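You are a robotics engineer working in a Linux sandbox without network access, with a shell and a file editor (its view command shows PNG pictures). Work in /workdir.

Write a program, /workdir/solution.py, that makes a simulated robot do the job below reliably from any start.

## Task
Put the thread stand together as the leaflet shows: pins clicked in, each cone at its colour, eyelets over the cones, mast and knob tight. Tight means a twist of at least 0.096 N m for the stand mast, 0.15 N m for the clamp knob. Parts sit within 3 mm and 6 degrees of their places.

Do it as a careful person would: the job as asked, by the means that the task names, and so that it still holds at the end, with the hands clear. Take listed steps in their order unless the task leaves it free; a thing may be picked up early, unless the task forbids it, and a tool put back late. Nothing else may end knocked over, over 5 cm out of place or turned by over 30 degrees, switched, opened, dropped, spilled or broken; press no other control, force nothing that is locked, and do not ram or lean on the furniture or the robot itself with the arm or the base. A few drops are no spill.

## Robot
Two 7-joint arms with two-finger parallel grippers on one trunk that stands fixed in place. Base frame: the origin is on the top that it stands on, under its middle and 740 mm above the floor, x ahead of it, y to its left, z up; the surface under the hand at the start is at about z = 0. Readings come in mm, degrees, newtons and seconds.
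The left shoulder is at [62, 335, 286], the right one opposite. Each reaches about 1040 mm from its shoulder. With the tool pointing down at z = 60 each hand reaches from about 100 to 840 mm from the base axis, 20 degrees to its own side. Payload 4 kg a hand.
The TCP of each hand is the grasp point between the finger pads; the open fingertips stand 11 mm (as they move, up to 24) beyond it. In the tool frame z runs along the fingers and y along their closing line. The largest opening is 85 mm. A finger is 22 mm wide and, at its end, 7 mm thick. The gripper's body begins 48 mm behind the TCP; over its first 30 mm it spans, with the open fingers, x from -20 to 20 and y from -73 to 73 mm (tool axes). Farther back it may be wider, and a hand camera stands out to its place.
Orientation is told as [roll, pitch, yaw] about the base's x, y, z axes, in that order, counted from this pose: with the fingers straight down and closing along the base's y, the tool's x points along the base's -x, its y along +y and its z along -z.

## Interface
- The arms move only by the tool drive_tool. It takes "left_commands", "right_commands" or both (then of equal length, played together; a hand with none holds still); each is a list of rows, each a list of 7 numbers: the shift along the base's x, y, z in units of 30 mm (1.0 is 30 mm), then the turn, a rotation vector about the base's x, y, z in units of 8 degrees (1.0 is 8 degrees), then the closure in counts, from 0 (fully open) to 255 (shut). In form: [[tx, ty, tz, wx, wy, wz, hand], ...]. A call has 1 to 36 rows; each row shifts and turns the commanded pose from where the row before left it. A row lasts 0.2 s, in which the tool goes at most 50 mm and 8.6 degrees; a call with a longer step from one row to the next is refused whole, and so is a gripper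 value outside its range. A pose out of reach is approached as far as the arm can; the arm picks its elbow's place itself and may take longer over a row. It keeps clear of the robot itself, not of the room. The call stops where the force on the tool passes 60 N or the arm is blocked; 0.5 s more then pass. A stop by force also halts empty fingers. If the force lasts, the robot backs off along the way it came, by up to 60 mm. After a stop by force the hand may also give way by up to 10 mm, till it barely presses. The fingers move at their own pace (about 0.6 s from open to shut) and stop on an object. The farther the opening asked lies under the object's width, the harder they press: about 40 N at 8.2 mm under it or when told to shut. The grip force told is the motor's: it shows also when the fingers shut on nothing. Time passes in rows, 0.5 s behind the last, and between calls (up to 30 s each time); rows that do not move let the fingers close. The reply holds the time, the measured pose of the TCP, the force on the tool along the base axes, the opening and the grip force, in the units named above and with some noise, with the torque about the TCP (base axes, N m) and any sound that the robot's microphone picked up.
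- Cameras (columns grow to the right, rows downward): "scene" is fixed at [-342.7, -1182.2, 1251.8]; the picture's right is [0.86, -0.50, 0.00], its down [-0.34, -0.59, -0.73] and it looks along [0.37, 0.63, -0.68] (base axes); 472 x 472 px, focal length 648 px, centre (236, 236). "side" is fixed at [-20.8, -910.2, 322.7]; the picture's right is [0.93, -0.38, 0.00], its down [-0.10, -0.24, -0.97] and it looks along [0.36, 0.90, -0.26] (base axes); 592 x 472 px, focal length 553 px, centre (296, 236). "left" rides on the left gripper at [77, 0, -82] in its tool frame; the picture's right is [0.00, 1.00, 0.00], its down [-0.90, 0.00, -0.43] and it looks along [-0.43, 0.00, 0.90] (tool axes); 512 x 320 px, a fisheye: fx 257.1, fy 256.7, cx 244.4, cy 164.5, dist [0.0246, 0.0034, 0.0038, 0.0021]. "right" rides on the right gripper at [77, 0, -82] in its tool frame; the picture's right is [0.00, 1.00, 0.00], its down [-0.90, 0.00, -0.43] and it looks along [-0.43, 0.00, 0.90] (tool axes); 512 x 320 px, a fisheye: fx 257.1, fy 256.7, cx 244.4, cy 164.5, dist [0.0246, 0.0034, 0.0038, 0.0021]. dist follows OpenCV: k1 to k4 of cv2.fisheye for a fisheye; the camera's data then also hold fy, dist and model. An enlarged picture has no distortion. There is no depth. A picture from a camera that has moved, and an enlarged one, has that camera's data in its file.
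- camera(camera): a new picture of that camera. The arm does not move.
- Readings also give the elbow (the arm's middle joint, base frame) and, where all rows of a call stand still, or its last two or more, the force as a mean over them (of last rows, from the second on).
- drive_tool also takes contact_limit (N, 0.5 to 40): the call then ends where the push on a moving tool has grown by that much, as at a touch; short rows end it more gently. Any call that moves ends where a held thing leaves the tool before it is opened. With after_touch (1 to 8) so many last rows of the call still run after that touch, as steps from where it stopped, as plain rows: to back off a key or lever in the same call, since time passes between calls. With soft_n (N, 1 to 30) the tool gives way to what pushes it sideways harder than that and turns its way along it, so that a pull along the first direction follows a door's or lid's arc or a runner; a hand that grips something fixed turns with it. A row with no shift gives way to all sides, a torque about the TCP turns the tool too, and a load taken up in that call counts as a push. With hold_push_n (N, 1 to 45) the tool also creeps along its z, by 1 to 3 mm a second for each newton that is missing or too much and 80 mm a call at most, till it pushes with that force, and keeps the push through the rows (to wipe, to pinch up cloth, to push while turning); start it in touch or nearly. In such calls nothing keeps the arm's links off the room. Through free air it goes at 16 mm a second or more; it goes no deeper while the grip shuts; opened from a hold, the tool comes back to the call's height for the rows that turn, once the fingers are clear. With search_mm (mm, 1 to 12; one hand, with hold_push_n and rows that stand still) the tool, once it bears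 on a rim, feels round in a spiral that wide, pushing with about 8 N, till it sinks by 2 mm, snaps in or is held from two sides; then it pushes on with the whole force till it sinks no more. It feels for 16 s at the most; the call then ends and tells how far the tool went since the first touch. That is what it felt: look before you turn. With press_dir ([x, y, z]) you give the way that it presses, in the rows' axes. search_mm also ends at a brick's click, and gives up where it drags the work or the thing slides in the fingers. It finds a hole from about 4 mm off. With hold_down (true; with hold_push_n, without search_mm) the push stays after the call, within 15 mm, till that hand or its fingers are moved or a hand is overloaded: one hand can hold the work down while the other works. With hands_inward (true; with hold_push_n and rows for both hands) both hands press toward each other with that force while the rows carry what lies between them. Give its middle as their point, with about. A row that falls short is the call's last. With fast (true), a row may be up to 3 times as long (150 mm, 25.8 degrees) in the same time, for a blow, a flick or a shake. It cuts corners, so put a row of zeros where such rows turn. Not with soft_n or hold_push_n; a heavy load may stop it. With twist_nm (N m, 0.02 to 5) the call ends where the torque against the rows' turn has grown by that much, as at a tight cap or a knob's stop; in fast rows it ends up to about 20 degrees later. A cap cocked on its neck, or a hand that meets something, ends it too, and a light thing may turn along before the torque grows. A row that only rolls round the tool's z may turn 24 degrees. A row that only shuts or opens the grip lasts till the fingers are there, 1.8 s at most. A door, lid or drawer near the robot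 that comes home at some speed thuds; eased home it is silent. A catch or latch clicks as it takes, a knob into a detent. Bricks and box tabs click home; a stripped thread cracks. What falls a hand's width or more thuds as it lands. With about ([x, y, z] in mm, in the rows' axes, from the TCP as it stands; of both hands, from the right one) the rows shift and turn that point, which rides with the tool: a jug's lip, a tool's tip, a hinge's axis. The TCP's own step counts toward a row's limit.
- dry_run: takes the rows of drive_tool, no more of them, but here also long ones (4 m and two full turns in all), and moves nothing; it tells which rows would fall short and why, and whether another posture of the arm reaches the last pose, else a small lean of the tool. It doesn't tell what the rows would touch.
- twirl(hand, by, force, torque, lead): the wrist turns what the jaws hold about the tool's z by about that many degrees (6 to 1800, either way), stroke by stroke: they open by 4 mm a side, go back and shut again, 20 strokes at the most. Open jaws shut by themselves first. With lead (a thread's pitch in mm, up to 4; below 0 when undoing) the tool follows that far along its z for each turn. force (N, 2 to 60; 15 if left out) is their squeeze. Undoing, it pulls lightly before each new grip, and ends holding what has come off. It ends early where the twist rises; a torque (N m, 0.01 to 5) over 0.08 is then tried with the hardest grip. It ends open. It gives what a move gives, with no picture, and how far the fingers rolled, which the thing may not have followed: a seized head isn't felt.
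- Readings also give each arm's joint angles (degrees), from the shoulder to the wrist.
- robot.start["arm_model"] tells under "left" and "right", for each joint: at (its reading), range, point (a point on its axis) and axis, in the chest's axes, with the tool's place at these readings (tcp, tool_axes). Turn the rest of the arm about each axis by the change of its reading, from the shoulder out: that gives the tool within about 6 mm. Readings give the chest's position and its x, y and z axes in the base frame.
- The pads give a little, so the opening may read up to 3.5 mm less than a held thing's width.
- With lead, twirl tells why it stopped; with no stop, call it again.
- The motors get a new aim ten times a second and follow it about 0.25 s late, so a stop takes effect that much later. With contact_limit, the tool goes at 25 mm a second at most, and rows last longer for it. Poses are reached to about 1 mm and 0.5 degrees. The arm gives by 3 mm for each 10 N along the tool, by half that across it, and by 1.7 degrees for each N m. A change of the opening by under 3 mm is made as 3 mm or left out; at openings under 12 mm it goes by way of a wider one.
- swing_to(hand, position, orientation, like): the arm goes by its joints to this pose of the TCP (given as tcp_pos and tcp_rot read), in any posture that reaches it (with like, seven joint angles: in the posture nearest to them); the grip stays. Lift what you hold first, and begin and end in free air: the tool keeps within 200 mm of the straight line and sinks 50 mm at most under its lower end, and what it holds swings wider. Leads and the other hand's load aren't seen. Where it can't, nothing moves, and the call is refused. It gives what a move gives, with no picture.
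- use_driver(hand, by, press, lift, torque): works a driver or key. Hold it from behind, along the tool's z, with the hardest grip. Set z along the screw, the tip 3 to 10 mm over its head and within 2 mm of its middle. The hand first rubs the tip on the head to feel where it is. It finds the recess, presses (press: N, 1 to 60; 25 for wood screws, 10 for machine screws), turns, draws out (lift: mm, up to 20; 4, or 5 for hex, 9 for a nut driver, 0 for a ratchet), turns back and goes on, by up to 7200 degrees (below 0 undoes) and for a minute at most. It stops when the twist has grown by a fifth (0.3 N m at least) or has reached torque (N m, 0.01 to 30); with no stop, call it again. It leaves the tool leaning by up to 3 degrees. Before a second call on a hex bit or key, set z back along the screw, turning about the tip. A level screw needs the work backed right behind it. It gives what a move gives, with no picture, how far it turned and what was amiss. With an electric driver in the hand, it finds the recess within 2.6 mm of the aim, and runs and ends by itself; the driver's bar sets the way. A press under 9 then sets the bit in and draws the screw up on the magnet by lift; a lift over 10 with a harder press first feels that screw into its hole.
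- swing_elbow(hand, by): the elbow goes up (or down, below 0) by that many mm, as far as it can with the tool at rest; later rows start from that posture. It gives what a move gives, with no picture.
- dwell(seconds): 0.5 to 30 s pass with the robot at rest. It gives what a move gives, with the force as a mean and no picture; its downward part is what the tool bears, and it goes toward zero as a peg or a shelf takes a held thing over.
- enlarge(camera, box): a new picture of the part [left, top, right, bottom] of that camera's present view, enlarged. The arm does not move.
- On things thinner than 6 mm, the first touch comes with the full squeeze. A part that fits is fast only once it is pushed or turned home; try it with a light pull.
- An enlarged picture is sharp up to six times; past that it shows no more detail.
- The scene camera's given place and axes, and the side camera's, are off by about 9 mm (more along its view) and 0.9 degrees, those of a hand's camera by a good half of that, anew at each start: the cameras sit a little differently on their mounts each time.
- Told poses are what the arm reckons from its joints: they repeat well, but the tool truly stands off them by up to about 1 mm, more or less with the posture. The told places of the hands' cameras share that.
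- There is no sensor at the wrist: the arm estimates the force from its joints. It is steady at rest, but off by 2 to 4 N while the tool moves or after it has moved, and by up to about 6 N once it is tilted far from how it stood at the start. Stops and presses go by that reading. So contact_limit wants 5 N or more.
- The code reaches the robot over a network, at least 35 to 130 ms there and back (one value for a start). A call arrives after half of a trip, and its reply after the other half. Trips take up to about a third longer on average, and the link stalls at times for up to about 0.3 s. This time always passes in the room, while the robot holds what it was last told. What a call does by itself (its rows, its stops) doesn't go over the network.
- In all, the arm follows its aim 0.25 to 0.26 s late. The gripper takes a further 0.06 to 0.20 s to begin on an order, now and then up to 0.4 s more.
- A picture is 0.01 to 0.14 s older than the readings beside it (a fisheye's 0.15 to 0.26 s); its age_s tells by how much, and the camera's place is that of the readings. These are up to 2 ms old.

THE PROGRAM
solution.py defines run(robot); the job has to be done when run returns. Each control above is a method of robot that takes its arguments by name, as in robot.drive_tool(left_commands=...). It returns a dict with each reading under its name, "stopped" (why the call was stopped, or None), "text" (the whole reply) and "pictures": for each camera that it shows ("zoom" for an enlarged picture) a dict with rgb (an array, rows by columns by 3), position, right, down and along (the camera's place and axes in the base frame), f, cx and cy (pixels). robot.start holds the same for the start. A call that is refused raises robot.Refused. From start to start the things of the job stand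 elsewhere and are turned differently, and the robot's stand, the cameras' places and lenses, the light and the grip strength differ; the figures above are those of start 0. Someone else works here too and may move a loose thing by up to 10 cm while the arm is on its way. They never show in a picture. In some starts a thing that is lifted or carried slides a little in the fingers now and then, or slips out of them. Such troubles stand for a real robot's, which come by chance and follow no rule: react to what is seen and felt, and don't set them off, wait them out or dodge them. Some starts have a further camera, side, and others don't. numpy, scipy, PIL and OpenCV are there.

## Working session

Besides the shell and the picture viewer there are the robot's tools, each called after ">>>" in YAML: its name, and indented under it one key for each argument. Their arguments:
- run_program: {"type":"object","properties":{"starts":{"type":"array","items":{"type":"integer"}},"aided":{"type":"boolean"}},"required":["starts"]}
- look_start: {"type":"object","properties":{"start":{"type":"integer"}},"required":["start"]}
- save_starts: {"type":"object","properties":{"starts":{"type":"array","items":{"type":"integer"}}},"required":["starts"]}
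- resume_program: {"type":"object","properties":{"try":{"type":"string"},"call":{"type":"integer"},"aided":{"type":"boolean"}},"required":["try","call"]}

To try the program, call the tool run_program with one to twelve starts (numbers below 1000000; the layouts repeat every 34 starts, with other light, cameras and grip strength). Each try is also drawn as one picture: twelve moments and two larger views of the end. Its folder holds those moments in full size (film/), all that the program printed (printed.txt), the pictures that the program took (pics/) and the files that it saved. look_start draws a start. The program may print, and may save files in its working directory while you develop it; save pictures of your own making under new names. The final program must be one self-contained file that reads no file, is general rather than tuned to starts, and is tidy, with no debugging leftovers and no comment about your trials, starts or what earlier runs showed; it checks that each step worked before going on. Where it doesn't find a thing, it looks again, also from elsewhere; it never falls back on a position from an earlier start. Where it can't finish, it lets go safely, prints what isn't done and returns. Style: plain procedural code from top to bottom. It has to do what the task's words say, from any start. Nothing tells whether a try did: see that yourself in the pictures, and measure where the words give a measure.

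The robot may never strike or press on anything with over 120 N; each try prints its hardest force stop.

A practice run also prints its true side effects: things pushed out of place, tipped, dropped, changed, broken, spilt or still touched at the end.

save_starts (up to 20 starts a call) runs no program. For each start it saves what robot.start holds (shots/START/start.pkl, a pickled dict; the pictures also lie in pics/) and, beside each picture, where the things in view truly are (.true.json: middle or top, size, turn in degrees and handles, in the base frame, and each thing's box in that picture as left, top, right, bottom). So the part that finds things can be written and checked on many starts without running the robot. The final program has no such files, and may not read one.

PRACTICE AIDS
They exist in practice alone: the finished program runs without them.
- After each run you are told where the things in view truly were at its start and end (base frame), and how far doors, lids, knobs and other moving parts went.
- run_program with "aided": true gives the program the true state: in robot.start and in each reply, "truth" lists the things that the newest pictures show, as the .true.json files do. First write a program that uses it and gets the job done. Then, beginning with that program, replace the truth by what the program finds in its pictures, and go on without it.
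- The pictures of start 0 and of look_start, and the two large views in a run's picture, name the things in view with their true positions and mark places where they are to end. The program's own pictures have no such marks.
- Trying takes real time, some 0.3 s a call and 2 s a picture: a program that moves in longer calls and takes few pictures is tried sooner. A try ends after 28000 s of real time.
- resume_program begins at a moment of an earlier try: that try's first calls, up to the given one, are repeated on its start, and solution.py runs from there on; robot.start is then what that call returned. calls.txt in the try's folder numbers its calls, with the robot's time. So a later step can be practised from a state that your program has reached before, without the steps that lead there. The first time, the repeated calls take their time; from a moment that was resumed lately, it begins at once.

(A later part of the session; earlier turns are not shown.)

```bash
cd /workdir && for s in 8 10 23 30 2 3 4 12; do echo == $s; W=190 dev/L 031_start$s | grep -E "TRIAL|LOST|TABLE|PRINT|RIGHT|DEEPER|LEFT|Error" | sed -E 's/^\[[0-9]+ [0-9]+\] //; s/TRIAL //; s/array//g' ; done | cut -c1-125
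```

```text
== 8
G TABLE 54.0 54.0 1.8 
r (0, 0) n 3 from [-0.1 -0.2 1.1] to [-0.1 -0.3 -6.9] OK d [0.1 -0. -0.1] t 0 s 0.99 op 54.0/1.4
r (0.7, 0) n 16 from [0.5 -0.3 1. ] to [-0.1 0.1 -6.3] OK d [0. 0. -0.] t 0 s 0.99 op 54.0/1.4
r (-0.7, 0) n 16 from [-1. -0.3 1.1] to [-1.3 0.1 -6.9] OK d [0.1 -0. -0.1] t 1 s 0.99 op 54.0/1.5
r (0, 0.6) n 6 from [-0.2 0.5 1.3] to [-0.7 0.5 -6.9] OK d [0.1 -0. -0.1] t 0 s 0.98 op 54.0/1.6
r (0, -0.6) n 8 from [-0.2 -0.6 1.3] to [-0.4 -0.6 -6.3] OK d [0. -0. -0.] t 0 s 0.99 op 54.0/1.8
r (1.1, 0) n 8 from [1. 0.2 1.8] to [0.6 0.1 -6.6] OK d [-0.3 -0. -0.3] t -7 s 0.99 op 54.0/1.9
G TABLE 52.5 53.2 3.0 
r (-1.1, 0) n 4 from [-1. 0. 0.9] to [-1.3 -0. -7. ] OK d [0.1 -0. -0.1] t -0 s 0.99 op 53.2/2.7
r (0, 0) n 14 from [0.1 0. 1.9] to [-0.1 -0. -6.6] OK d [0.1 0. -0.2] t 0 s 0.99 op 53.2/1.5
r (0, 0.9) n 8 from [0.1 0.7 1.5] to [-0.1 1. -6.7] OK d [0.1 -0. -0.2] t 0 s 0.99 op 53.2/2.0
r (0, -0.9) n 4 from [-0.1 -0.9 1.6] to [0.2 -0.5 -6.9] OK d [-0. -0. -0.4] t 0 s 0.95 op 53.2/2.6
r (0, 0) n 6 from [-0.2 -0.1 1.4] to [-0.6 0.1 -7.1] OK d [0.1 -0. -0.1] t 0 s 0.96 op 53.2/2.2
r (1.5, 0) n 16 from [1.9 -0.3 0.9] to [1. -0.1 -6.8] BAD d [-3.4 0.1 0.2] t -22 s 0.86 op 55.2/8.7
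RIGHT [-0.1 -0. -6.1] BAD d [-1.7 0.1 -1.2] t -17 s 0.71 op 54.8/12.8
RIGHT [-1.6 -0.5 -6.6] BAD d [-3.3 -0. 0.8] t -17 s 0.79 op 54.0/8.8
RIGHT [-3.2 -1. -6.3] BAD d [-1.2 0. -1.2] t -15 s 0.99 op 52.4/3.0
G LEFT 52.4 3.1 stopped in row 26 (right hand): the held thing left the tool; the comm
G TABLE 54.0 54.8 1.7 
r (-1.5, 0) n 10 from [-1.5 -0.1 1.1] to [-1. -0.3 -6.2] OK d [0.9 0. -0.6] t 10 s 0.96 op 54.5/1.7
G TABLE 52.5 53.2 2.2 
r (0, 0) n 11 from [0. -0.2 1.2] to [-0. 0.2 -6.5] OK d [0.1 -0. -0. ] t 1 s 0.98 op 53.2/2.4
r (0, 1.2) n 13 from [0.1 0.9 1. ] to [0.6 1. -6.9] OK d [0.3 0. -0.4] t 0 s 0.97 op 53.2/2.5
r (0, -1.2) n 0 from [0.1 -1.3 1.1] to [2.3 -0.8 -2.4] OK d [0.1 -0.2 -1.6] t 1 s 0.85 op 46.8/0.1
LOST [([301.0, 20.0, 48.0], 69)] [319. 17.7 104.8]
G TABLE 54.0 54.8 0.7 
l (0, 0) n 8 from [-0.2 0. 1.6] to [0.5 0. -6. ] BAD d [0. 0. 0.] t 0 s 0.51 op 53.6/0.0
LOST [([301.0, 20.0, 48.0], 69), ([321.0, 21.0, 79.0], 7)] [321.1 21.8 104.7]
G TABLE 52.5 53.2 1.3 
r (2, 0) n 12 from [2.6 -0. 0.9] to [3.5 -0.1 -2.4] OK d [-0.7 -0.7 0.6] t -1 s 0.89 op 54.5/6.8
r (-2, 0) n 7 from [-1.3 0.1 1.8] to [-3.6 0.2 -6.2] OK d [0. 0. 0.] t 0 s 0.96 op 53.2/2.2
== 10
G TABLE 52.5 53.2 2.1 
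r (0, 0) n 4 from [-0. 0.1 1.1] to [-0.1 0.3 -5.8] OK d [0.2 0. -0.2] t 0 s 1.00 op 53.2/1.4
r (0.7, 0) n 3 from [0.6 0.1 1.6] to [0.9 -0.1 -7.1] OK d [0.1 0. -0.3] t 0 s 0.99 op 53.2/2.0
r (-0.7, 0) n 2 from [-0.7 -0.2 1.2] to [-0.8 0.1 -7.1] OK d [0.1 -0. -0.1] t 0 s 0.99 op 53.2/2.3
r (0, 0.6) n 5 from [0.2 0.6 1.3] to [-0.6 0.7 -6.8] OK d [0. 0. -0.1] t -0 s 0.99 op 53.2/2.0
r (0, -0.6) n 6 from [0. -0.4 1.4] to [-0.3 -0.9 -6.4] OK d [0.1 0. -0.1] t 1 s 0.99 op 53.2/2.1
r (1.1, 0) n 4 from [1.2 -0.1 1.2] to [1. -0. -6.9] OK d [0.4 0. -0.6] t 0 s 0.98 op 53.2/1.6
r (-1.1, 0) n 2 from [-1.1 -0.1 1.2] to [-1.1 0.1 -6.5] OK d [0.1 -0. -0.1] t 0 s 1.00 op 53.2/2.2
r (0, 0) n 0 from [-0. 0. 1.2] to [0. 0. -7.] OK d [0.3 0. -0.4] t 0 s 0.95 op 53.2/1.6
r (0, 0.9) n 6 from [0.3 0.8 1.2] to [-0.1 0.9 -6.2] OK d [0.1 0. -0.3] t 1 s 1.00 op 53.2/2.0
r (0, -0.9) n 4 from [-0.1 -0.9 1.8] to [0.1 -0.9 -4.5] BAD d [-0.1 -0.1 -4.3] t -2 s 0.87 op 53.6/2.9
DEEPER [-0.1 -0.7 -9.7] d [-0.1 -0.2 -5. ] t -2 s 0.87 op 53.2/2.4
G TABLE 54.0 56.0 0.6 
r (0, 0) n 8 from [-0.1 0.1 0.9] to [-0.6 -0.7 -7. ] BAD d [0. 0. 0.] t -0 s 0.34 op 53.2/0.1
LOST [] [312.7 -109.2 105.1]
PRINT the pad is not where it was
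G TABLE 54.0 54.8 1.8 
r (-1.5, 0) n 3 from [-1.8 -0.1 1.6] to [0.1 -0.1 -6.6] OK d [-0.1 -0. 0.3] t 0 s 0.99 op 54.8/1.1
r (0, 0) n 5 from [-0.3 -0.1 1.6] to [1.8 0. -6.5] OK d [-0.4 -0. 0.2] t -2 s 1.00 op 54.8/1.5
r (0, 1.2) n 1 from [-0.3 1.2 1.6] to [1.9 1. -6.7] OK d [-0.9 -0.1 0. ] t -5 s 0.93 op 54.8/2.2
G TABLE 52.5 53.6 2.4 
r (0, -1.2) n 12 from [-0.1 -1. 1.2] to [0.3 -1.1 -6.6] OK d [0.1 -0. -0.1] t -0 s 0.99 op 53.6/1.9
r (0, 0) n 9 from [0.2 -0. 1.2] to [-0.4 -0.4 -7. ] OK d [0.1 -0. -0.1] t -0 s 0.99 op 53.6/2.3
r (2, 0) n 0 from [2. 0.1 1.4] to [1.4 -0. -6.2] BAD d [-5.6 -0.1 7.6] t -12 s 0.85 op 55.2/5.6
RIGHT [0.5 0.3 -6. ] BAD d [-5.7 -0. 2.1] t -29 s 0.76 op 55.6/8.0
RIGHT [-1. -0. -6.2] BAD d [-4.4 -0.1 0.4] t -29 s 0.95 op 55.6/8.1
RIGHT [-2.5 0.5 -6.3] BAD d [-3.1 -0. -1. ] t -27 s 0.94 op 54.8/6.8
G TABLE 54.0 54.4 1.6 
r (-2, 0) n 1 from [-1.9 0.1 1.5] to [-1.5 0.1 -6.9] OK d [0.6 -0. -0.3] t 4 s 0.98 op 54.4/1.5
== 23
G TABLE 52.5 53.2 2.2 
r (0, 0) n 4 from [-0.1 0. 2.1] to [-0. -0. -6.3] OK d [0.1 -0. -0.1] t 0 s 0.98 op 53.2/2.3
r (0.7, 0) n 8 from [0.7 -0. 1.3] to [0.6 -0.1 -6.4] OK d [0.3 -0. -0.5] t 0 s 0.99 op 53.2/2.7
r (-0.7, 0) n 2 from [-0.8 -0.1 1.1] to [-0.6 -0.2 -6.5] OK d [0.2 0. -0.1] t 1 s 0.98 op 53.2/2.3
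r (0, 0.6) n 3 from [0.1 0.4 1. ] to [-0.6 0.4 -6.7] OK d [0.1 -0. -0.1] t 0 s 0.98 op 53.2/1.9
r (0, -0.6) n 5 from [-0.1 -0.4 1.6] to [-0.6 -0.2 -7. ] OK d [0.3 -0. -0.3] t 0 s 0.99 op 53.2/2.1
r (1.1, 0) n 3 from [1.1 -0.1 1.6] to [0.9 -0.3 -6. ] BAD d [-2.8 -0. -0.7] t -20 s 0.98 op 54.5/6.2
RIGHT [-0.2 -0.3 -6.1] BAD d [-2.3 0. -0.9] t -18 s 0.99 op 54.5/6.0
RIGHT [-1.6 -0.3 -6. ] BAD d [-2.1 -0.1 -0.9] t -16 s 0.98 op 54.5/4.5
RIGHT [-3.6 -0.1 -6.2] BAD d [-1.6 0.1 -1.2] t -14 s 1.00 op 53.2/2.4
G TABLE 54.0 54.8 1.3 
r (-1.1, 0) n 3 from [-1.1 -0.1 2.1] to [-0.5 -0.1 -6.9] OK d [0.7 0. -0. ] t 4 s 0.99 op 54.5/1.2
G TABLE 52.5 52.8 3.1 
r (0, 0) n 12 from [0.1 -0.3 1.3] to [-0.2 -0.2 -6.7] OK d [0.2 -0. -0.2] t 0 s 0.99 op 52.8/2.6
r (0, 0.9) n 2 from [0. 1.1 1.1] to [0.4 1.3 -7.2] OK d [0.5 -0. -0.4] t 4 s 0.95 op 52.8/1.9
G TABLE 54.0 54.5 1.6 
r (0, -0.9) n 11 from [0.2 -0.8 2. ] to [-0.4 -0.3 -6.3] OK d [0.3 -0. -0.1] t 2 s 1.00 op 54.5/1.3
r (0, 0) n 15 from [0.2 0.2 1.1] to [0.2 0.2 -6.8] OK d [0.4 -0. -0.3] t 1 s 0.99 op 54.5/1.9
r (1.5, 0) n 9 from [1.4 -0.3 1.1] to [0.8 -0.2 -6.8] OK d [0.2 -0. -0.2] t 0 s 0.99 op 54.5/1.6
r (-1.5, 0) n 16 from [-1.5 -0.6 1.2] to [-1.6 -0.5 -7.2] BAD d [1.8 0. -0.7] t 13 s 0.99 op 54.5/1.9
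RIGHT [0.4 -0.6 -6.9] BAD d [1.7 -0. -0.6] t 13 s 0.98 op 54.5/1.7
RIGHT [1.3 -0.4 -6.8] BAD d [1.8 -0. -0.7] t 13 s 0.99 op 54.5/1.6
RIGHT [3.5 0.5 -6.9] BAD d [1.5 0.1 -0.5] t 11 s 0.84 op 54.5/2.9
DEEPER [3.5 0.5 -9.6] d [1.4 -0. -1. ] t 8 s 0.96 op 54.5/1.7
G TABLE 52.5 53.2 3.1 
r (0, 0) n 1 from [0.1 0.1 0.9] to [-0.2 0. -7. ] OK d [0.1 -0. -0.1] t 0 s 0.99 op 53.2/1.9
r (0, 1.2) n 4 from [-0.1 1.2 1.3] to [-0.1 1. -6.9] OK d [0.1 0. -0.2] t 1 s 0.99 op 53.2/2.5
r (0, -1.2) n 0 from [-0.1 -1.3 1.1] to [0.8 -0.9 -4.2] BAD d [-0.6 -0. -3.8] t -1 s 0.85 op 53.2/2.9
G LEFT 53.2 2.7 stopped in row 3 (right hand): the held thing left the tool; the comma
DEEPER [0.6 -0.8 -7.8] d [-0.2 -0.1 -7.7] t -0 s 0.93 op 53.2/2.7
G TABLE 54.0 54.5 1.5 
r (0, 0) n 4 from [0.1 0.2 1.7] to [-0.1 0. -6.1] OK d [0.1 -0. -0.1] t 0 s 0.99 op 54.5/0.7
r (2, 0) n 7 from [1.8 0.1 1.5] to [1.8 0. -6.7] BAD d [-0.9 -0. -0.7] t -11 s 0.99 op 54.5/1.2
RIGHT [0.8 0.1 -6.3] BAD d [-0.8 -0. -0.7] t -11 s 0.99 op 54.5/1.5
RIGHT [-1.1 0. -6.7] BAD d [-0.8 -0. -0.7] t -11 s 0.99 op 54.5/1.5
RIGHT [-2.3 -0.2 -6.6] BAD d [-0.8 -0. -0.7] t -10 s 0.98 op 54.5/1.4
DEEPER [-2.1 -0.2 -9.6] d [0. -0. -1.] t -6 s 0.96 op 54.5/1.6
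G TABLE 54.0 54.5 1.9 
r (-2, 0) n 3 from [-2. -0.1 1.2] to [-2.8 -0.1 -6. ] BAD d [4.3 0. -3. ] t 44 s 0.68 op 55.2/4.0
RIGHT [-0.2 -0.1 -5.9] BAD d [4.7 0.2 -3.4] t 43 s 0.72 op 54.5/2.6
RIGHT [0.7 -0.5 -6. ] BAD d [5.8 0.1 -4.8] t 42 s 0.81 op 55.2/5.0
RIGHT [2. 0.3 -6. ] BAD d [2.5 0.2 -1. ] t 42 s 0.68 op 54.5/2.5
== 30
G TABLE 52.5 53.2 0.7 
r (0, 0) n 7 from [-0. -0.1 1.3] to [-0.2 -0. -6.4] OK d [0.1 -0. -0.2] t 0 s 0.98 op 53.2/1.6
r (0.7, 0) n 1 from [0.6 -0.1 1.5] to [0.8 -0. -6.5] OK d [0.1 0. -0.2] t 1 s 0.98 op 53.2/1.8
r (-0.7, 0) n 7 from [-0.6 -0.2 1.7] to [-1. -0.2 -7.2] OK d [0.1 0. -0.1] t -0 s 0.97 op 53.2/1.9
r (0, 0.6) n 0 from [0.1 0.6 1.7] to [0.3 0.8 -6.5] OK d [0.1 0. -0.2] t 0 s 0.98 op 53.2/2.1
r (0, -0.6) n 15 from [0.4 -0.7 1.6] to [-0. -0.3 -6.7] OK d [0.1 -0. -0.2] t 0 s 0.97 op 53.2/1.9
r (1.1, 0) n 14 from [1.1 0.1 1.5] to [0.3 0.4 -7.1] OK d [0.2 -0. -0.2] t 0 s 0.97 op 53.2/1.7
r (-1.1, 0) n 13 from [-1.2 0.3 1.1] to [-1.7 -0.3 -6.7] OK d [0.1 -0. -0.1] t 0 s 0.98 op 53.2/1.7
r (0, 0) n 13 from [0. 0. 1.] to [-0.8 -0. -6.4] BAD d [0. 0. 0.] t -0 s 0.38 op 52.4/0.1
LOST [([334.0, -87.0, 25.0], 0)] [333.1 -87.2 104.9]
G TABLE 54.0 54.4 1.4 
r (0, 0.9) n 14 from [0.2 1.2 1.2] to [0.2 0.8 -6.7] OK d [0.3 -0. -0.5] t 0 s 0.97 op 54.4/1.1
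r (0, -0.9) n 16 from [-0.1 -0.3 0.8] to [0.1 -1.2 -6.7] OK d [0.1 -0. -0.2] t 0 s 0.97 op 54.4/1.4
r (0, 0) n 7 from [0.1 0.2 1.2] to [-0.2 -0.3 -7. ] OK d [0.1 0. -0.5] t -0 s 0.96 op 54.4/1.6
r (1.5, 0) n 6 from [1.5 0.1 1.1] to [1.5 0.3 -6.7] OK d [0.1 -0. -0.2] t 0 s 0.97 op 54.4/1.6
r (-1.5, 0) n 7 from [-1.7 -0. 1.2] to [-2. -0.3 -6.7] BAD d [-0.7 -0.2 1.2] t 17 s 0.72 op 54.4/1.1
RIGHT [-0.3 -0.1 -6.7] BAD d [2.1 -0.2 -1.9] t 20 s 0.75 op 54.4/1.5
RIGHT [0.9 -0.2 -6.6] BAD d [2. -0.2 -1.8] t 20 s 0.72 op 54.4/1.3
RIGHT [2.6 -0.4 -6.8] BAD d [1.3 -0.1 -1. ] t 19 s 0.63 op 55.6/3.4
G LEFT 54.4 0.1 stopped in row 7 (right hand): the held thing left the tool; the comma
LOST [([335.0, -87.0, 34.0], 0), ([334.0, -87.0, 25.0], 0)] [332.7 -88. 104.9]
PRINT the pad is not where it was
G TABLE 52.5 52.8 2.1 
r (0, 1.2) n 5 from [0.1 1. 1.5] to [0.9 0.9 -4.3] BAD d [-0.3 0.2 -2.7] t -4 s 0.78 op 53.2/5.1
DEEPER [-0.5 1.1 -9.8] d [0.7 0.6 -5.5] t -3 s 0.64 op 52.8/2.6
G TABLE 54.0 54.0 1.2 
r (0, -1.2) n 16 from [-0.5 -1.4 2.1] to [0. -1.1 -6.8] OK d [0.2 -0. -0.3] t 0 s 0.98 op 54.0/2.1
r (0, 0) n 4 from [-0.1 -0. 1.3] to [0.1 -0.2 -6.9] OK d [0.1 -0.1 -0.6] t 0 s 0.97 op 54.0/1.6
r (2, 0) n 2 from [2.2 -0.1 1.2] to [1.4 0.1 -6.4] BAD d [-2.6 0. -0.5] t -21 s 0.83 op 55.6/5.8
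RIGHT [0.3 -0.1 -6.2] BAD d [-3.1 0. 0.6] t -18 s 0.72 op 55.2/4.6
RIGHT [-0.9 -0.2 -6.6] BAD d [-2.6 0.1 0.3] t -16 s 0.77 op 55.6/5.8
RIGHT [-2.5 -0.1 -6.7] BAD d [-7.9 0.1 5.6] t -22 s 0.70 op 55.6/5.9
G TABLE 52.5 53.2 2.7 
r (-2, 0) n 5 from [-2.1 0.2 1.5] to [-1.9 0.1 -6.7] BAD d [4.8 0.1 -4.1] t 26 s 0.57 op 52.8/1.6
RIGHT [-0.1 0.3 -6.6] BAD d [5.5 0.1 -5. ] t 26 s 0.58 op 53.2/2.1
RIGHT [1.1 0.2 -6.6] BAD d [5.1 0.1 -4.7] t 26 s 0.58 op 53.2/1.9
RIGHT [2.3 0.1 -6.6] BAD d [5.1 0.1 -4.7] t 26 s 0.53 op 54.4/5.2
== 2
G TABLE 54.0 54.9 1.6 
r (0, 0) n 6 from [-0.2 0.1 1.1] to [-0.2 0. -6.5] OK d [0.1 -0. -0.2] t 1 s 0.98 op 54.9/2.0
r (0.7, 0) n 9 from [0.6 0.2 1.3] to [1. 0.4 -7. ] OK d [0.1 0. -0.3] t -0 s 0.92 op 54.9/2.3
r (-0.7, 0) n 3 from [-0.6 0. 1.5] to [-0.5 0. -6.7] OK d [0.2 0. -0.2] t 0 s 0.97 op 54.9/1.5
r (0, 0.6) n 5 from [0. 0.7 1.6] to [0.4 0.6 -7.3] OK d [0.1 0. -0.2] t 0 s 0.95 op 54.9/2.3
r (0, -0.6) n 3 from [-0.1 -0.7 1.5] to [-0.4 -0.5 -7.5] OK d [0.3 -0. -0.4] t 0 s 0.95 op 54.9/2.2
r (1.1, 0) n 12 from [0.8 0.1 1.5] to [0.6 -0. -6.6] OK d [-0.3 -0. -0.3] t -6 s 0.96 op 54.9/1.7
G TABLE 54.0 54.3 1.6 
r (-1.1, 0) n 15 from [-1.3 -0.3 1.2] to [-1.4 -0.2 -6.6] OK d [0.1 0. -0.2] t -0 s 0.98 op 54.3/1.3
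r (0, 0) n 16 from [0.6 0.1 1.2] to [-0.4 -0.2 -6.9] OK d [-0.2 -0. -0.2] t -4 s 0.93 op 54.3/1.3
G TABLE 54.0 54.9 1.8 
r (0, 0.9) n 6 from [0.2 1. 1.2] to [-0.2 0.7 -6.2] OK d [0.1 -0. -0.1] t 1 s 0.97 op 54.9/2.2
r (0, -0.9) n 3 from [-0. -1.1 1.5] to [0.2 -0.9 -6.7] BAD d [-0.6 -0.3 -2.9] t -7 s 0.81 op 54.9/1.3
DEEPER [-0.6 -1. -9.6] d [-0.6 -0.2 -2.9] t -7 s 0.77 op 54.9/2.0
G TABLE 52.5 53.6 2.7 
r (0, 0) n 0 from [-0.1 -0. 1.4] to [0.6 0.2 -6.2] OK d [0.2 -0. -0.2] t 0 s 0.97 op 53.6/2.4
r (1.5, 0) n 9 from [1.4 0. 1.1] to [1.1 0.1 -6. ] BAD d [-1.6 -0.1 -0.9] t -15 s 0.99 op 53.2/2.9
RIGHT [-0.2 0.1 -6.1] BAD d [-1.5 -0. -1. ] t -15 s 0.99 op 53.2/2.8
RIGHT [-1.4 0.1 -6. ] BAD d [-1.5 -0. -0.9] t -14 s 0.99 op 53.6/2.8
RIGHT [-2.8 0.3 -6.2] BAD d [-3.1 0. 0.8] t -14 s 0.75 op 55.2/6.2
G TABLE 54.0 52.0 0.1 
r (-1.5, 0) n 16 from [-1.5 0.4 1.4] to [-1.7 -0.1 -7. ] BAD d [0. 0. 0.] t -0 s 0.32 op 54.3/0.1
LOST [] [318.2 119.8 105.1]
G TABLE 52.5 53.6 2.4 
l (0, 0) n 0 from [-0.1 0. 2.1] to [-0.4 0. -6.5] OK d [0.1 0. -2.3] t -0 s 0.85 op 53.6/2.6
l (0, 1.2) n 4 from [0. 1.2 1.3] to [-0.1 1.3 -6.8] OK d [0.6 0. -0.8] t 0 s 0.80 op 53.6/2.9
l (0, -1.2) n 2 from [-0. -1.3 1.6] to [0.5 -1.4 -4.5] BAD d [-1.2 -0.3 -3.3] t -4 s 0.69 op 53.2/3.9
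DEEPER [1.4 -1.2 -7.5] d [-1.2 -0.3 -3.3] t -4 s 0.55 op 54.0/4.7
PRINT the pad is not where it was
G TABLE 52.5 53.2 2.8 
r (2, 0) n 9 from [2. 0. 1.3] to [2.1 -0.3 -7. ] BAD d [-3.4 -0.1 0.3] t -17 s 0.81 op 55.2/7.3
RIGHT [1.1 -0.3 -6.6] BAD d [-1.6 -0. -1. ] t -15 s 0.99 op 53.2/2.5
RIGHT [-0.6 -0.2 -6.6] BAD d [-1.8 0.1 -0.8] t -15 s 0.97 op 53.6/3.4
RIGHT [-2.3 0. -6.9] BAD d [-2.9 -0.1 0.7] t -12 s 0.72 op 54.3/5.1
G TABLE 52.5 55.2 1.1 
r (-2, 0) n 11 from [-2.1 -0. 1.9] to [-2.2 0.1 -6.2] BAD d [0. 0. 0.] t 0 s 0.36 op 53.2/0.0
LOST [] [317.9 118.4 105. ]
== 3
G TABLE 54.0 54.8 1.4 
r (0, 0) n 0 from [-0.1 -0. 1.6] to [-1.1 0.2 -6.9] OK d [0.2 -0. -0.4] t -0 s 0.98 op 54.8/1.3
r (0.7, 0) n 5 from [0.6 0.2 1.5] to [-0.2 0.2 -6.9] OK d [-0.4 0. -0.5] t -8 s 0.99 op 54.3/1.4
G TABLE 52.5 53.7 5.3 
r (-0.7, 0) n 7 from [-0.8 0.1 1.4] to [-1.2 0. -6.8] OK d [0.2 -0. -0.2] t -0 s 0.98 op 53.2/2.7
r (0, 0.6) n 5 from [0. 0.7 1.2] to [-0.5 0.7 -6.7] OK d [0.1 0. -0.2] t -1 s 0.99 op 53.2/2.5
r (0, -0.6) n 5 from [0.1 -0.5 1.1] to [-0.3 -0.4 -7. ] OK d [-0. -0. -1.7] t -2 s 0.89 op 53.2/2.8
r (1.1, 0) n 2 from [1.2 -0.1 0.8] to [2.6 0.2 -2.9] BAD d [-0.3 -0. -2.9] t -3 s 0.99 op 53.7/4.9
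DEEPER [3.4 0. -4.7] d [-0.8 -0.1 -4. ] t -8 s 0.90 op 54.0/7.3
G TABLE 54.0 54.3 2.4 
r (-1.1, 0) n 7 from [-0.9 0. 1.2] to [-1.2 -0.2 -6.5] OK d [0.1 0. -0.1] t -0 s 0.99 op 54.0/1.6
r (0, 0) n 6 from [0. -0. 1.1] to [-0.2 0.1 -6.7] OK d [0.3 -0. -0.4] t 1 s 0.99 op 54.3/1.4
r (0, 0.9) n 9 from [-0.2 0.9 1.3] to [0.2 1. -6.8] OK d [0.3 -0. -0.4] t 1 s 0.98 op 54.3/1.8
r (0, -0.9) n 3 from [-0.1 -0.9 1.1] to [-0.5 -0.5 -6.5] OK d [0.1 0. -0.4] t 0 s 0.98 op 54.3/1.7
r (0, 0) n 6 from [-0.1 -0.1 1. ] to [-0.2 0. -6.8] OK d [0.2 0. -0.2] t 0 s 0.98 op 54.3/1.9
r (1.5, 0) n 4 from [1.5 0.1 1.2] to [2.1 0. -4.4] BAD d [-0.8 -0. -3.3] t -8 s 0.92 op 54.8/3.8
G LEFT 54.3 2.3 stopped in row 3 (right hand): the held thing left the tool; the comma
DEEPER [1.7 -0.5 -8.1] d [-1.6 0.1 -5.8] t -19 s 0.87 op 54.3/2.3
G TABLE 52.5 62.4 0.0 
r (-1.5, 0) n 16 from [-2.1 -0.6 1.3] to [-1.4 -0.4 -6.6] BAD d [0. 0. 0.] t 0 s 0.36 op 52.4/0.0
LOST [([319.0, 19.0, 25.0], 0)] [318.6 20.5 105. ]
G TABLE 54.0 54.8 1.9 
r (0, 0) n 7 from [0. 0.2 1.7] to [-0.1 0.3 -6.3] OK d [0.5 0. -0.6] t -0 s 0.98 op 54.8/1.0
r (0, 1.2) n 16 from [0.4 1.2 1.3] to [0.1 1.2 -6.8] OK d [0.4 0. -0.5] t 0 s 0.98 op 54.8/2.0
r (0, -1.2) n 15 from [0.2 -0.9 1.3] to [-0.1 -1.6 -6.8] OK d [-0.8 -0.1 -1.6] t -9 s 0.81 op 54.3/1.6
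G TABLE 52.5 53.7 3.0 
r (0, 0) n 12 from [0.2 0.2 1.3] to [-0.3 0.2 -6.2] OK d [-0.3 0.1 -0.1] t -6 s 0.86 op 53.7/2.9
PRINT the pad is not where it was
G TABLE 54.0 55.1 1.8 
r (-2, 0) n 2 from [-1.9 -0.2 1.1] to [-2.2 0.1 -6.6] OK d [0.3 0. -0.3] t -0 s 0.98 op 55.1/0.8
== 4
G TABLE 52.5 55.1 0.1 
l (0, 0) n 3 from [-0.1 0. 1. ] to [-0.1 -0.2 -6.2] BAD d [0. 0. 0.] t -0 s 0.43 op 52.0/0.0
LOST [] [281.5 139.2 105.1]
G TABLE 52.5 53.7 2.5 
r (0.7, 0) n 16 from [1.1 -0.3 1.3] to [1.2 -0.2 -6.4] OK d [0.1 -0. -0.6] t -1 s 0.96 op 53.7/2.7
r (-0.7, 0) n 4 from [-0.9 0. 1.6] to [-0.6 0.2 -6.8] OK d [0.2 -0. -0.3] t 0 s 0.95 op 53.7/2.8
r (0, 0.6) n 10 from [0.3 0.5 1.3] to [0.1 0.5 -6.2] OK d [0.2 -0. -0.3] t -0 s 0.95 op 53.7/2.4
r (0, -0.6) n 12 from [-0.2 -0.4 1.2] to [-0.5 -0.5 -7.2] OK d [0.1 0. -0.4] t -0 s 0.95 op 53.7/2.8
r (1.1, 0) n 11 from [1.2 0.1 1. ] to [0.7 -0.2 -6.6] BAD d [-3.5 -0. -0.5] t -21 s 0.84 op 56.8/12.1
RIGHT [-0.8 -0.1 -5.8] BAD d [-4. 0.1 0.9] t -19 s 0.81 op 54.4/6.1
RIGHT [-1.6 -0.4 -6.2] BAD d [-4.3 0. 1.5] t -18 s 0.83 op 54.4/6.2
RIGHT [-4. 0.1 -6.1] BAD d [-2.2 -0.1 -0.3] t -15 s 0.92 op 53.0/3.7
G LEFT 52.4 0.1 stopped in row 4 (right hand): the held thing left the tool; the comma
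LOST [([282.0, 138.0, 25.0], 0)] [282.3 138.7 105.1]
G TABLE 52.5 53.7 2.8 
r (-1.1, 0) n 6 from [-0.9 -0. 1.3] to [-1.2 0.9 -7.4] OK d [0.5 -0. -0.4] t 2 s 0.99 op 53.7/2.7
r (0, 0) n 6 from [-0.1 -0.1 2. ] to [-0.2 0. -6.9] OK d [0.3 -0. -0.4] t 1 s 0.98 op 53.7/2.9
r (0, 0.9) n 0 from [-0. 0.9 1.6] to [0.4 0.8 -6.4] OK d [0.1 -0. -0.1] t 1 s 0.99 op 53.7/2.6
r (0, -0.9) n 13 from [0.1 -1.2 1.2] to [-0. -1.1 -6.8] OK d [0.1 0.1 -0.6] t 0 s 0.98 op 53.7/2.2
r (0, 0) n 16 from [0.3 -0.7 1.6] to [-0.2 0.2 -6.4] OK d [0.1 -0. -0.1] t 0 s 0.97 op 53.7/3.0
r (1.5, 0) n 3 from [1.3 -0.1 1.4] to [1.1 -0.1 -6.4] BAD d [-1.2 0.1 -1. ] t -13 s 0.90 op 53.7/2.6
RIGHT [-0.1 -0.4 -6.5] BAD d [-1.1 0. -1. ] t -13 s 0.91 op 53.7/3.3
RIGHT [-1.1 -0.8 -6.5] BAD d [-1.3 0.2 -0.7] t -12 s 0.95 op 54.1/3.1
RIGHT [-3.2 0.2 -6.6] BAD d [-1. 0. -1.] t -12 s 0.91 op 53.7/3.0
DEEPER [-2.2 -0.9 -7.6] d [-2.8 -0. 1. ] t -11 s 0.72 op 54.7/8.1
G TABLE 54.0 54.7 1.4 
r (-1.5, 0) n 7 from [-1.3 -0.1 1.2] to [-1.7 -0.4 -6.6] OK d [0.4 -0. -0.4] t 1 s 0.94 op 54.7/2.1
r (0, 0) n 13 from [-0. -0.1 1.5] to [-0.2 -0.4 -6.8] OK d [0.1 -0. -0.2] t -0 s 0.96 op 54.7/2.2
r (0, 1.2) n 15 from [-0.2 0.9 1.5] to [0.3 0.8 -6.5] OK d [0.1 0. -0.2] t 0 s 0.94 op 54.7/1.8
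r (0, -1.2) n 1 from [0.1 -1.2 0.9] to [0.2 -0.7 -7.3] BAD d [0.1 -0.2 -3.6] t 2 s 0.89 op 54.7/2.1
DEEPER [0.3 -0.5 -10.1] d [0.1 -0.1 -3.7] t 2 s 0.88 op 54.7/1.4
G TABLE 52.5 53.0 2.2 
r (0, 0) n 8 from [0.2 -0.1 1. ] to [-0.2 -0.2 -6.9] OK d [0.3 -0. -0.2] t 0 s 0.96 op 53.0/2.5
r (2, 0) n 8 from [2. 0.1 1.6] to [1.3 -0.3 -6.9] BAD d [-0. 0. -4.] t -9 s 0.98 op 53.0/2.3
DEEPER [1.9 -0.5 -9.9] d [0. 0.1 -4.1] t -8 s 0.92 op 53.0/2.1
G TABLE 54.0 54.4 2.4 
r (-2, 0) n 8 from [-2.3 -0.1 0.8] to [-2.2 0.1 -6.4] BAD d [2. -0.1 -1.1] t 15 s 0.97 op 54.4/1.6
RIGHT [-1.2 0.5 -6.2] BAD d [2. -0.1 -1.1] t 15 s 0.97 op 54.4/2.0
RIGHT [0.6 -0.1 -6.1] BAD d [1.9 -0.1 -1. ] t 15 s 0.97 op 54.4/1.9
RIGHT [1.8 0.4 -6.3] BAD d [1.9 -0.1 -1.1] t 15 s 0.97 op 54.4/2.2
== 12
G TABLE 52.5 53.2 2.5 
l (0, 0) n 5 from [0.2 -0. 1.1] to [0.6 0.3 -3.8] BAD d [0.8 -0.2 -4.1] t 2 s 0.64 op 53.5/4.3
DEEPER [0.5 -0.4 -7.4] d [0.4 -0.1 -7.5] t -3 s 0.77 op 53.2/2.9
G TABLE 52.5 52.8 1.8 
l (0.7, 0) n 1 from [0.8 0.1 1. ] to [0.9 0.4 -5.3] BAD d [0.2 -0.1 -5.7] t -0 s 0.88 op 53.2/3.9
DEEPER [1.1 0.4 -9.8] d [0.3 -0.1 -10.2] t -0 s 0.90 op 53.2/2.6
G TABLE 54.0 54.0 1.6 
l (-0.7, 0) n 3 from [-0.7 0.1 1.3] to [-0.3 0.1 -4.2] BAD d [0.2 -0.1 -4.7] t 1 s 0.79 op 54.5/3.3
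DEEPER [-0.7 0.1 -7.9] d [0.7 -0.2 -8. ] t 2 s 0.61 op 54.5/3.4
G TABLE 52.5 52.8 1.6 
l (0, 0.6) n 0 from [0.1 0.6 1.6] to [-0.4 0.5 -6.2] BAD d [0.3 -0.1 -5.2] t -0 s 0.93 op 53.2/2.1
DEEPER [-0.2 0.6 -8.7] d [0.3 -0.1 -5.1] t -0 s 0.96 op 53.2/2.2
G TABLE 54.0 54.5 1.4 
l (0, -0.6) n 13 from [-0.3 -0.7 1.3] to [0.1 -0.4 -5.6] BAD d [0.5 -0.1 -6.3] t 1 s 0.85 op 54.5/3.1
DEEPER [0.3 -0.3 -9.3] d [0.3 -0. -9.8] t 0 s 0.90 op 54.5/2.2
G TABLE 52.5 53.2 1.8 
l (1.1, 0) n 5 from [1. 0.1 1.2] to [1.4 0.5 -4.2] BAD d [0.1 -0.1 -4.4] t -1 s 0.77 op 53.5/4.1
G LEFT 53.2 2.0 stopped in row 3 (left hand): the held thing left the tool; the comman
DEEPER [0.7 0.4 -10. ] d [0.4 -0.1 -10.4] t -1 s 0.80 op 53.2/2.0
G TABLE 54.0 54.0 2.2 
l (-1.1, 0) n 7 from [-1. 0. 1.6] to [-0.7 0.1 -5.1] BAD d [0. -0.1 -4.6] t 0 s 0.77 op 54.5/3.0
DEEPER [-0.6 0. -8.1] d [2.4 -0. -9.8] t 5 s 0.59 op 54.5/3.0
G TABLE 52.5 53.2 1.7 
l (0, 0) n 2 from [0.1 0. 1.4] to [-0.3 0.4 -7.2] BAD d [0.2 -0.1 -5.6] t -0 s 0.93 op 58.0/0.1
DEEPER [0. 0. -9.9] d [0.2 -0.1 -5.6] t -0 s 0.39 op 52.8/0.0
LOST [([324.0, 14.0, 25.0], 0)] [324.1 14. 104.9]
PRINT the pad is not where it was
G TABLE 54.0 54.0 2.1 
l (0, -0.9) n 10 from [-0. -1.2 1.5] to [0.2 -0.9 -3.8] BAD d [-1. -0.4 -2.9] t -2 s 0.65 op 54.8/4.4
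DEEPER [1.8 -0.1 -5.4] d [2.6 -0.1 -7.4] t 5 s 0.67 op 55.5/7.4
G TABLE 52.5 53.2 1.6 
l (0, 0) n 3 from [-0.1 -0.1 1.6] to [-0.3 -0.1 -7.4] BAD d [0. 0. 0.] t -0 s 0.27 op 62.0/0.1
LOST [([324.0, 14.0, 25.0], 0), ([303.0, 101.0, 25.0], 180)] [324.2 14.5 104.8]
PRINT the pad is not where it was
G TABLE 54.0 54.5 1.4 
r (-1.5, 0) n 12 from [-1.3 0.2 1.4] to [-1.4 0.2 -7. ] OK d [0.4 -0. -0.3] t 1 s 1.00 op 54.5/1.8
r (0, 0) n 2 from [-0. -0.1 1.1] to [0.3 0.3 -6.5] OK d [0.3 -0. -0.5] t -0 s 1.00 op 54.5/1.2
r (0, 1.2) n 6 from [-0.1 1.2 1.6] to [0.1 1.3 -7. ] OK d [0.1 0. -0.2] t 0 s 0.99 op 54.5/0.8
r (0, -1.2) n 5 from [0.2 -1.3 1.2] to [1.2 -1.4 -4.8] BAD d [-0.1 -0.1 -4.7] t -0 s 0.94 op 54.8/2.2
DEEPER [0.4 -1.4 -7.8] d [0. -0.1 -7.4] t -1 s 0.83 op 54.8/2.3
G TABLE 54.0 54.5 1.4 
r (0, 0) n 12 from [-0.2 0. 1.1] to [0.1 -0. -6.6] OK d [0.3 0. -0.3] t 1 s 0.98 op 54.5/0.7
```

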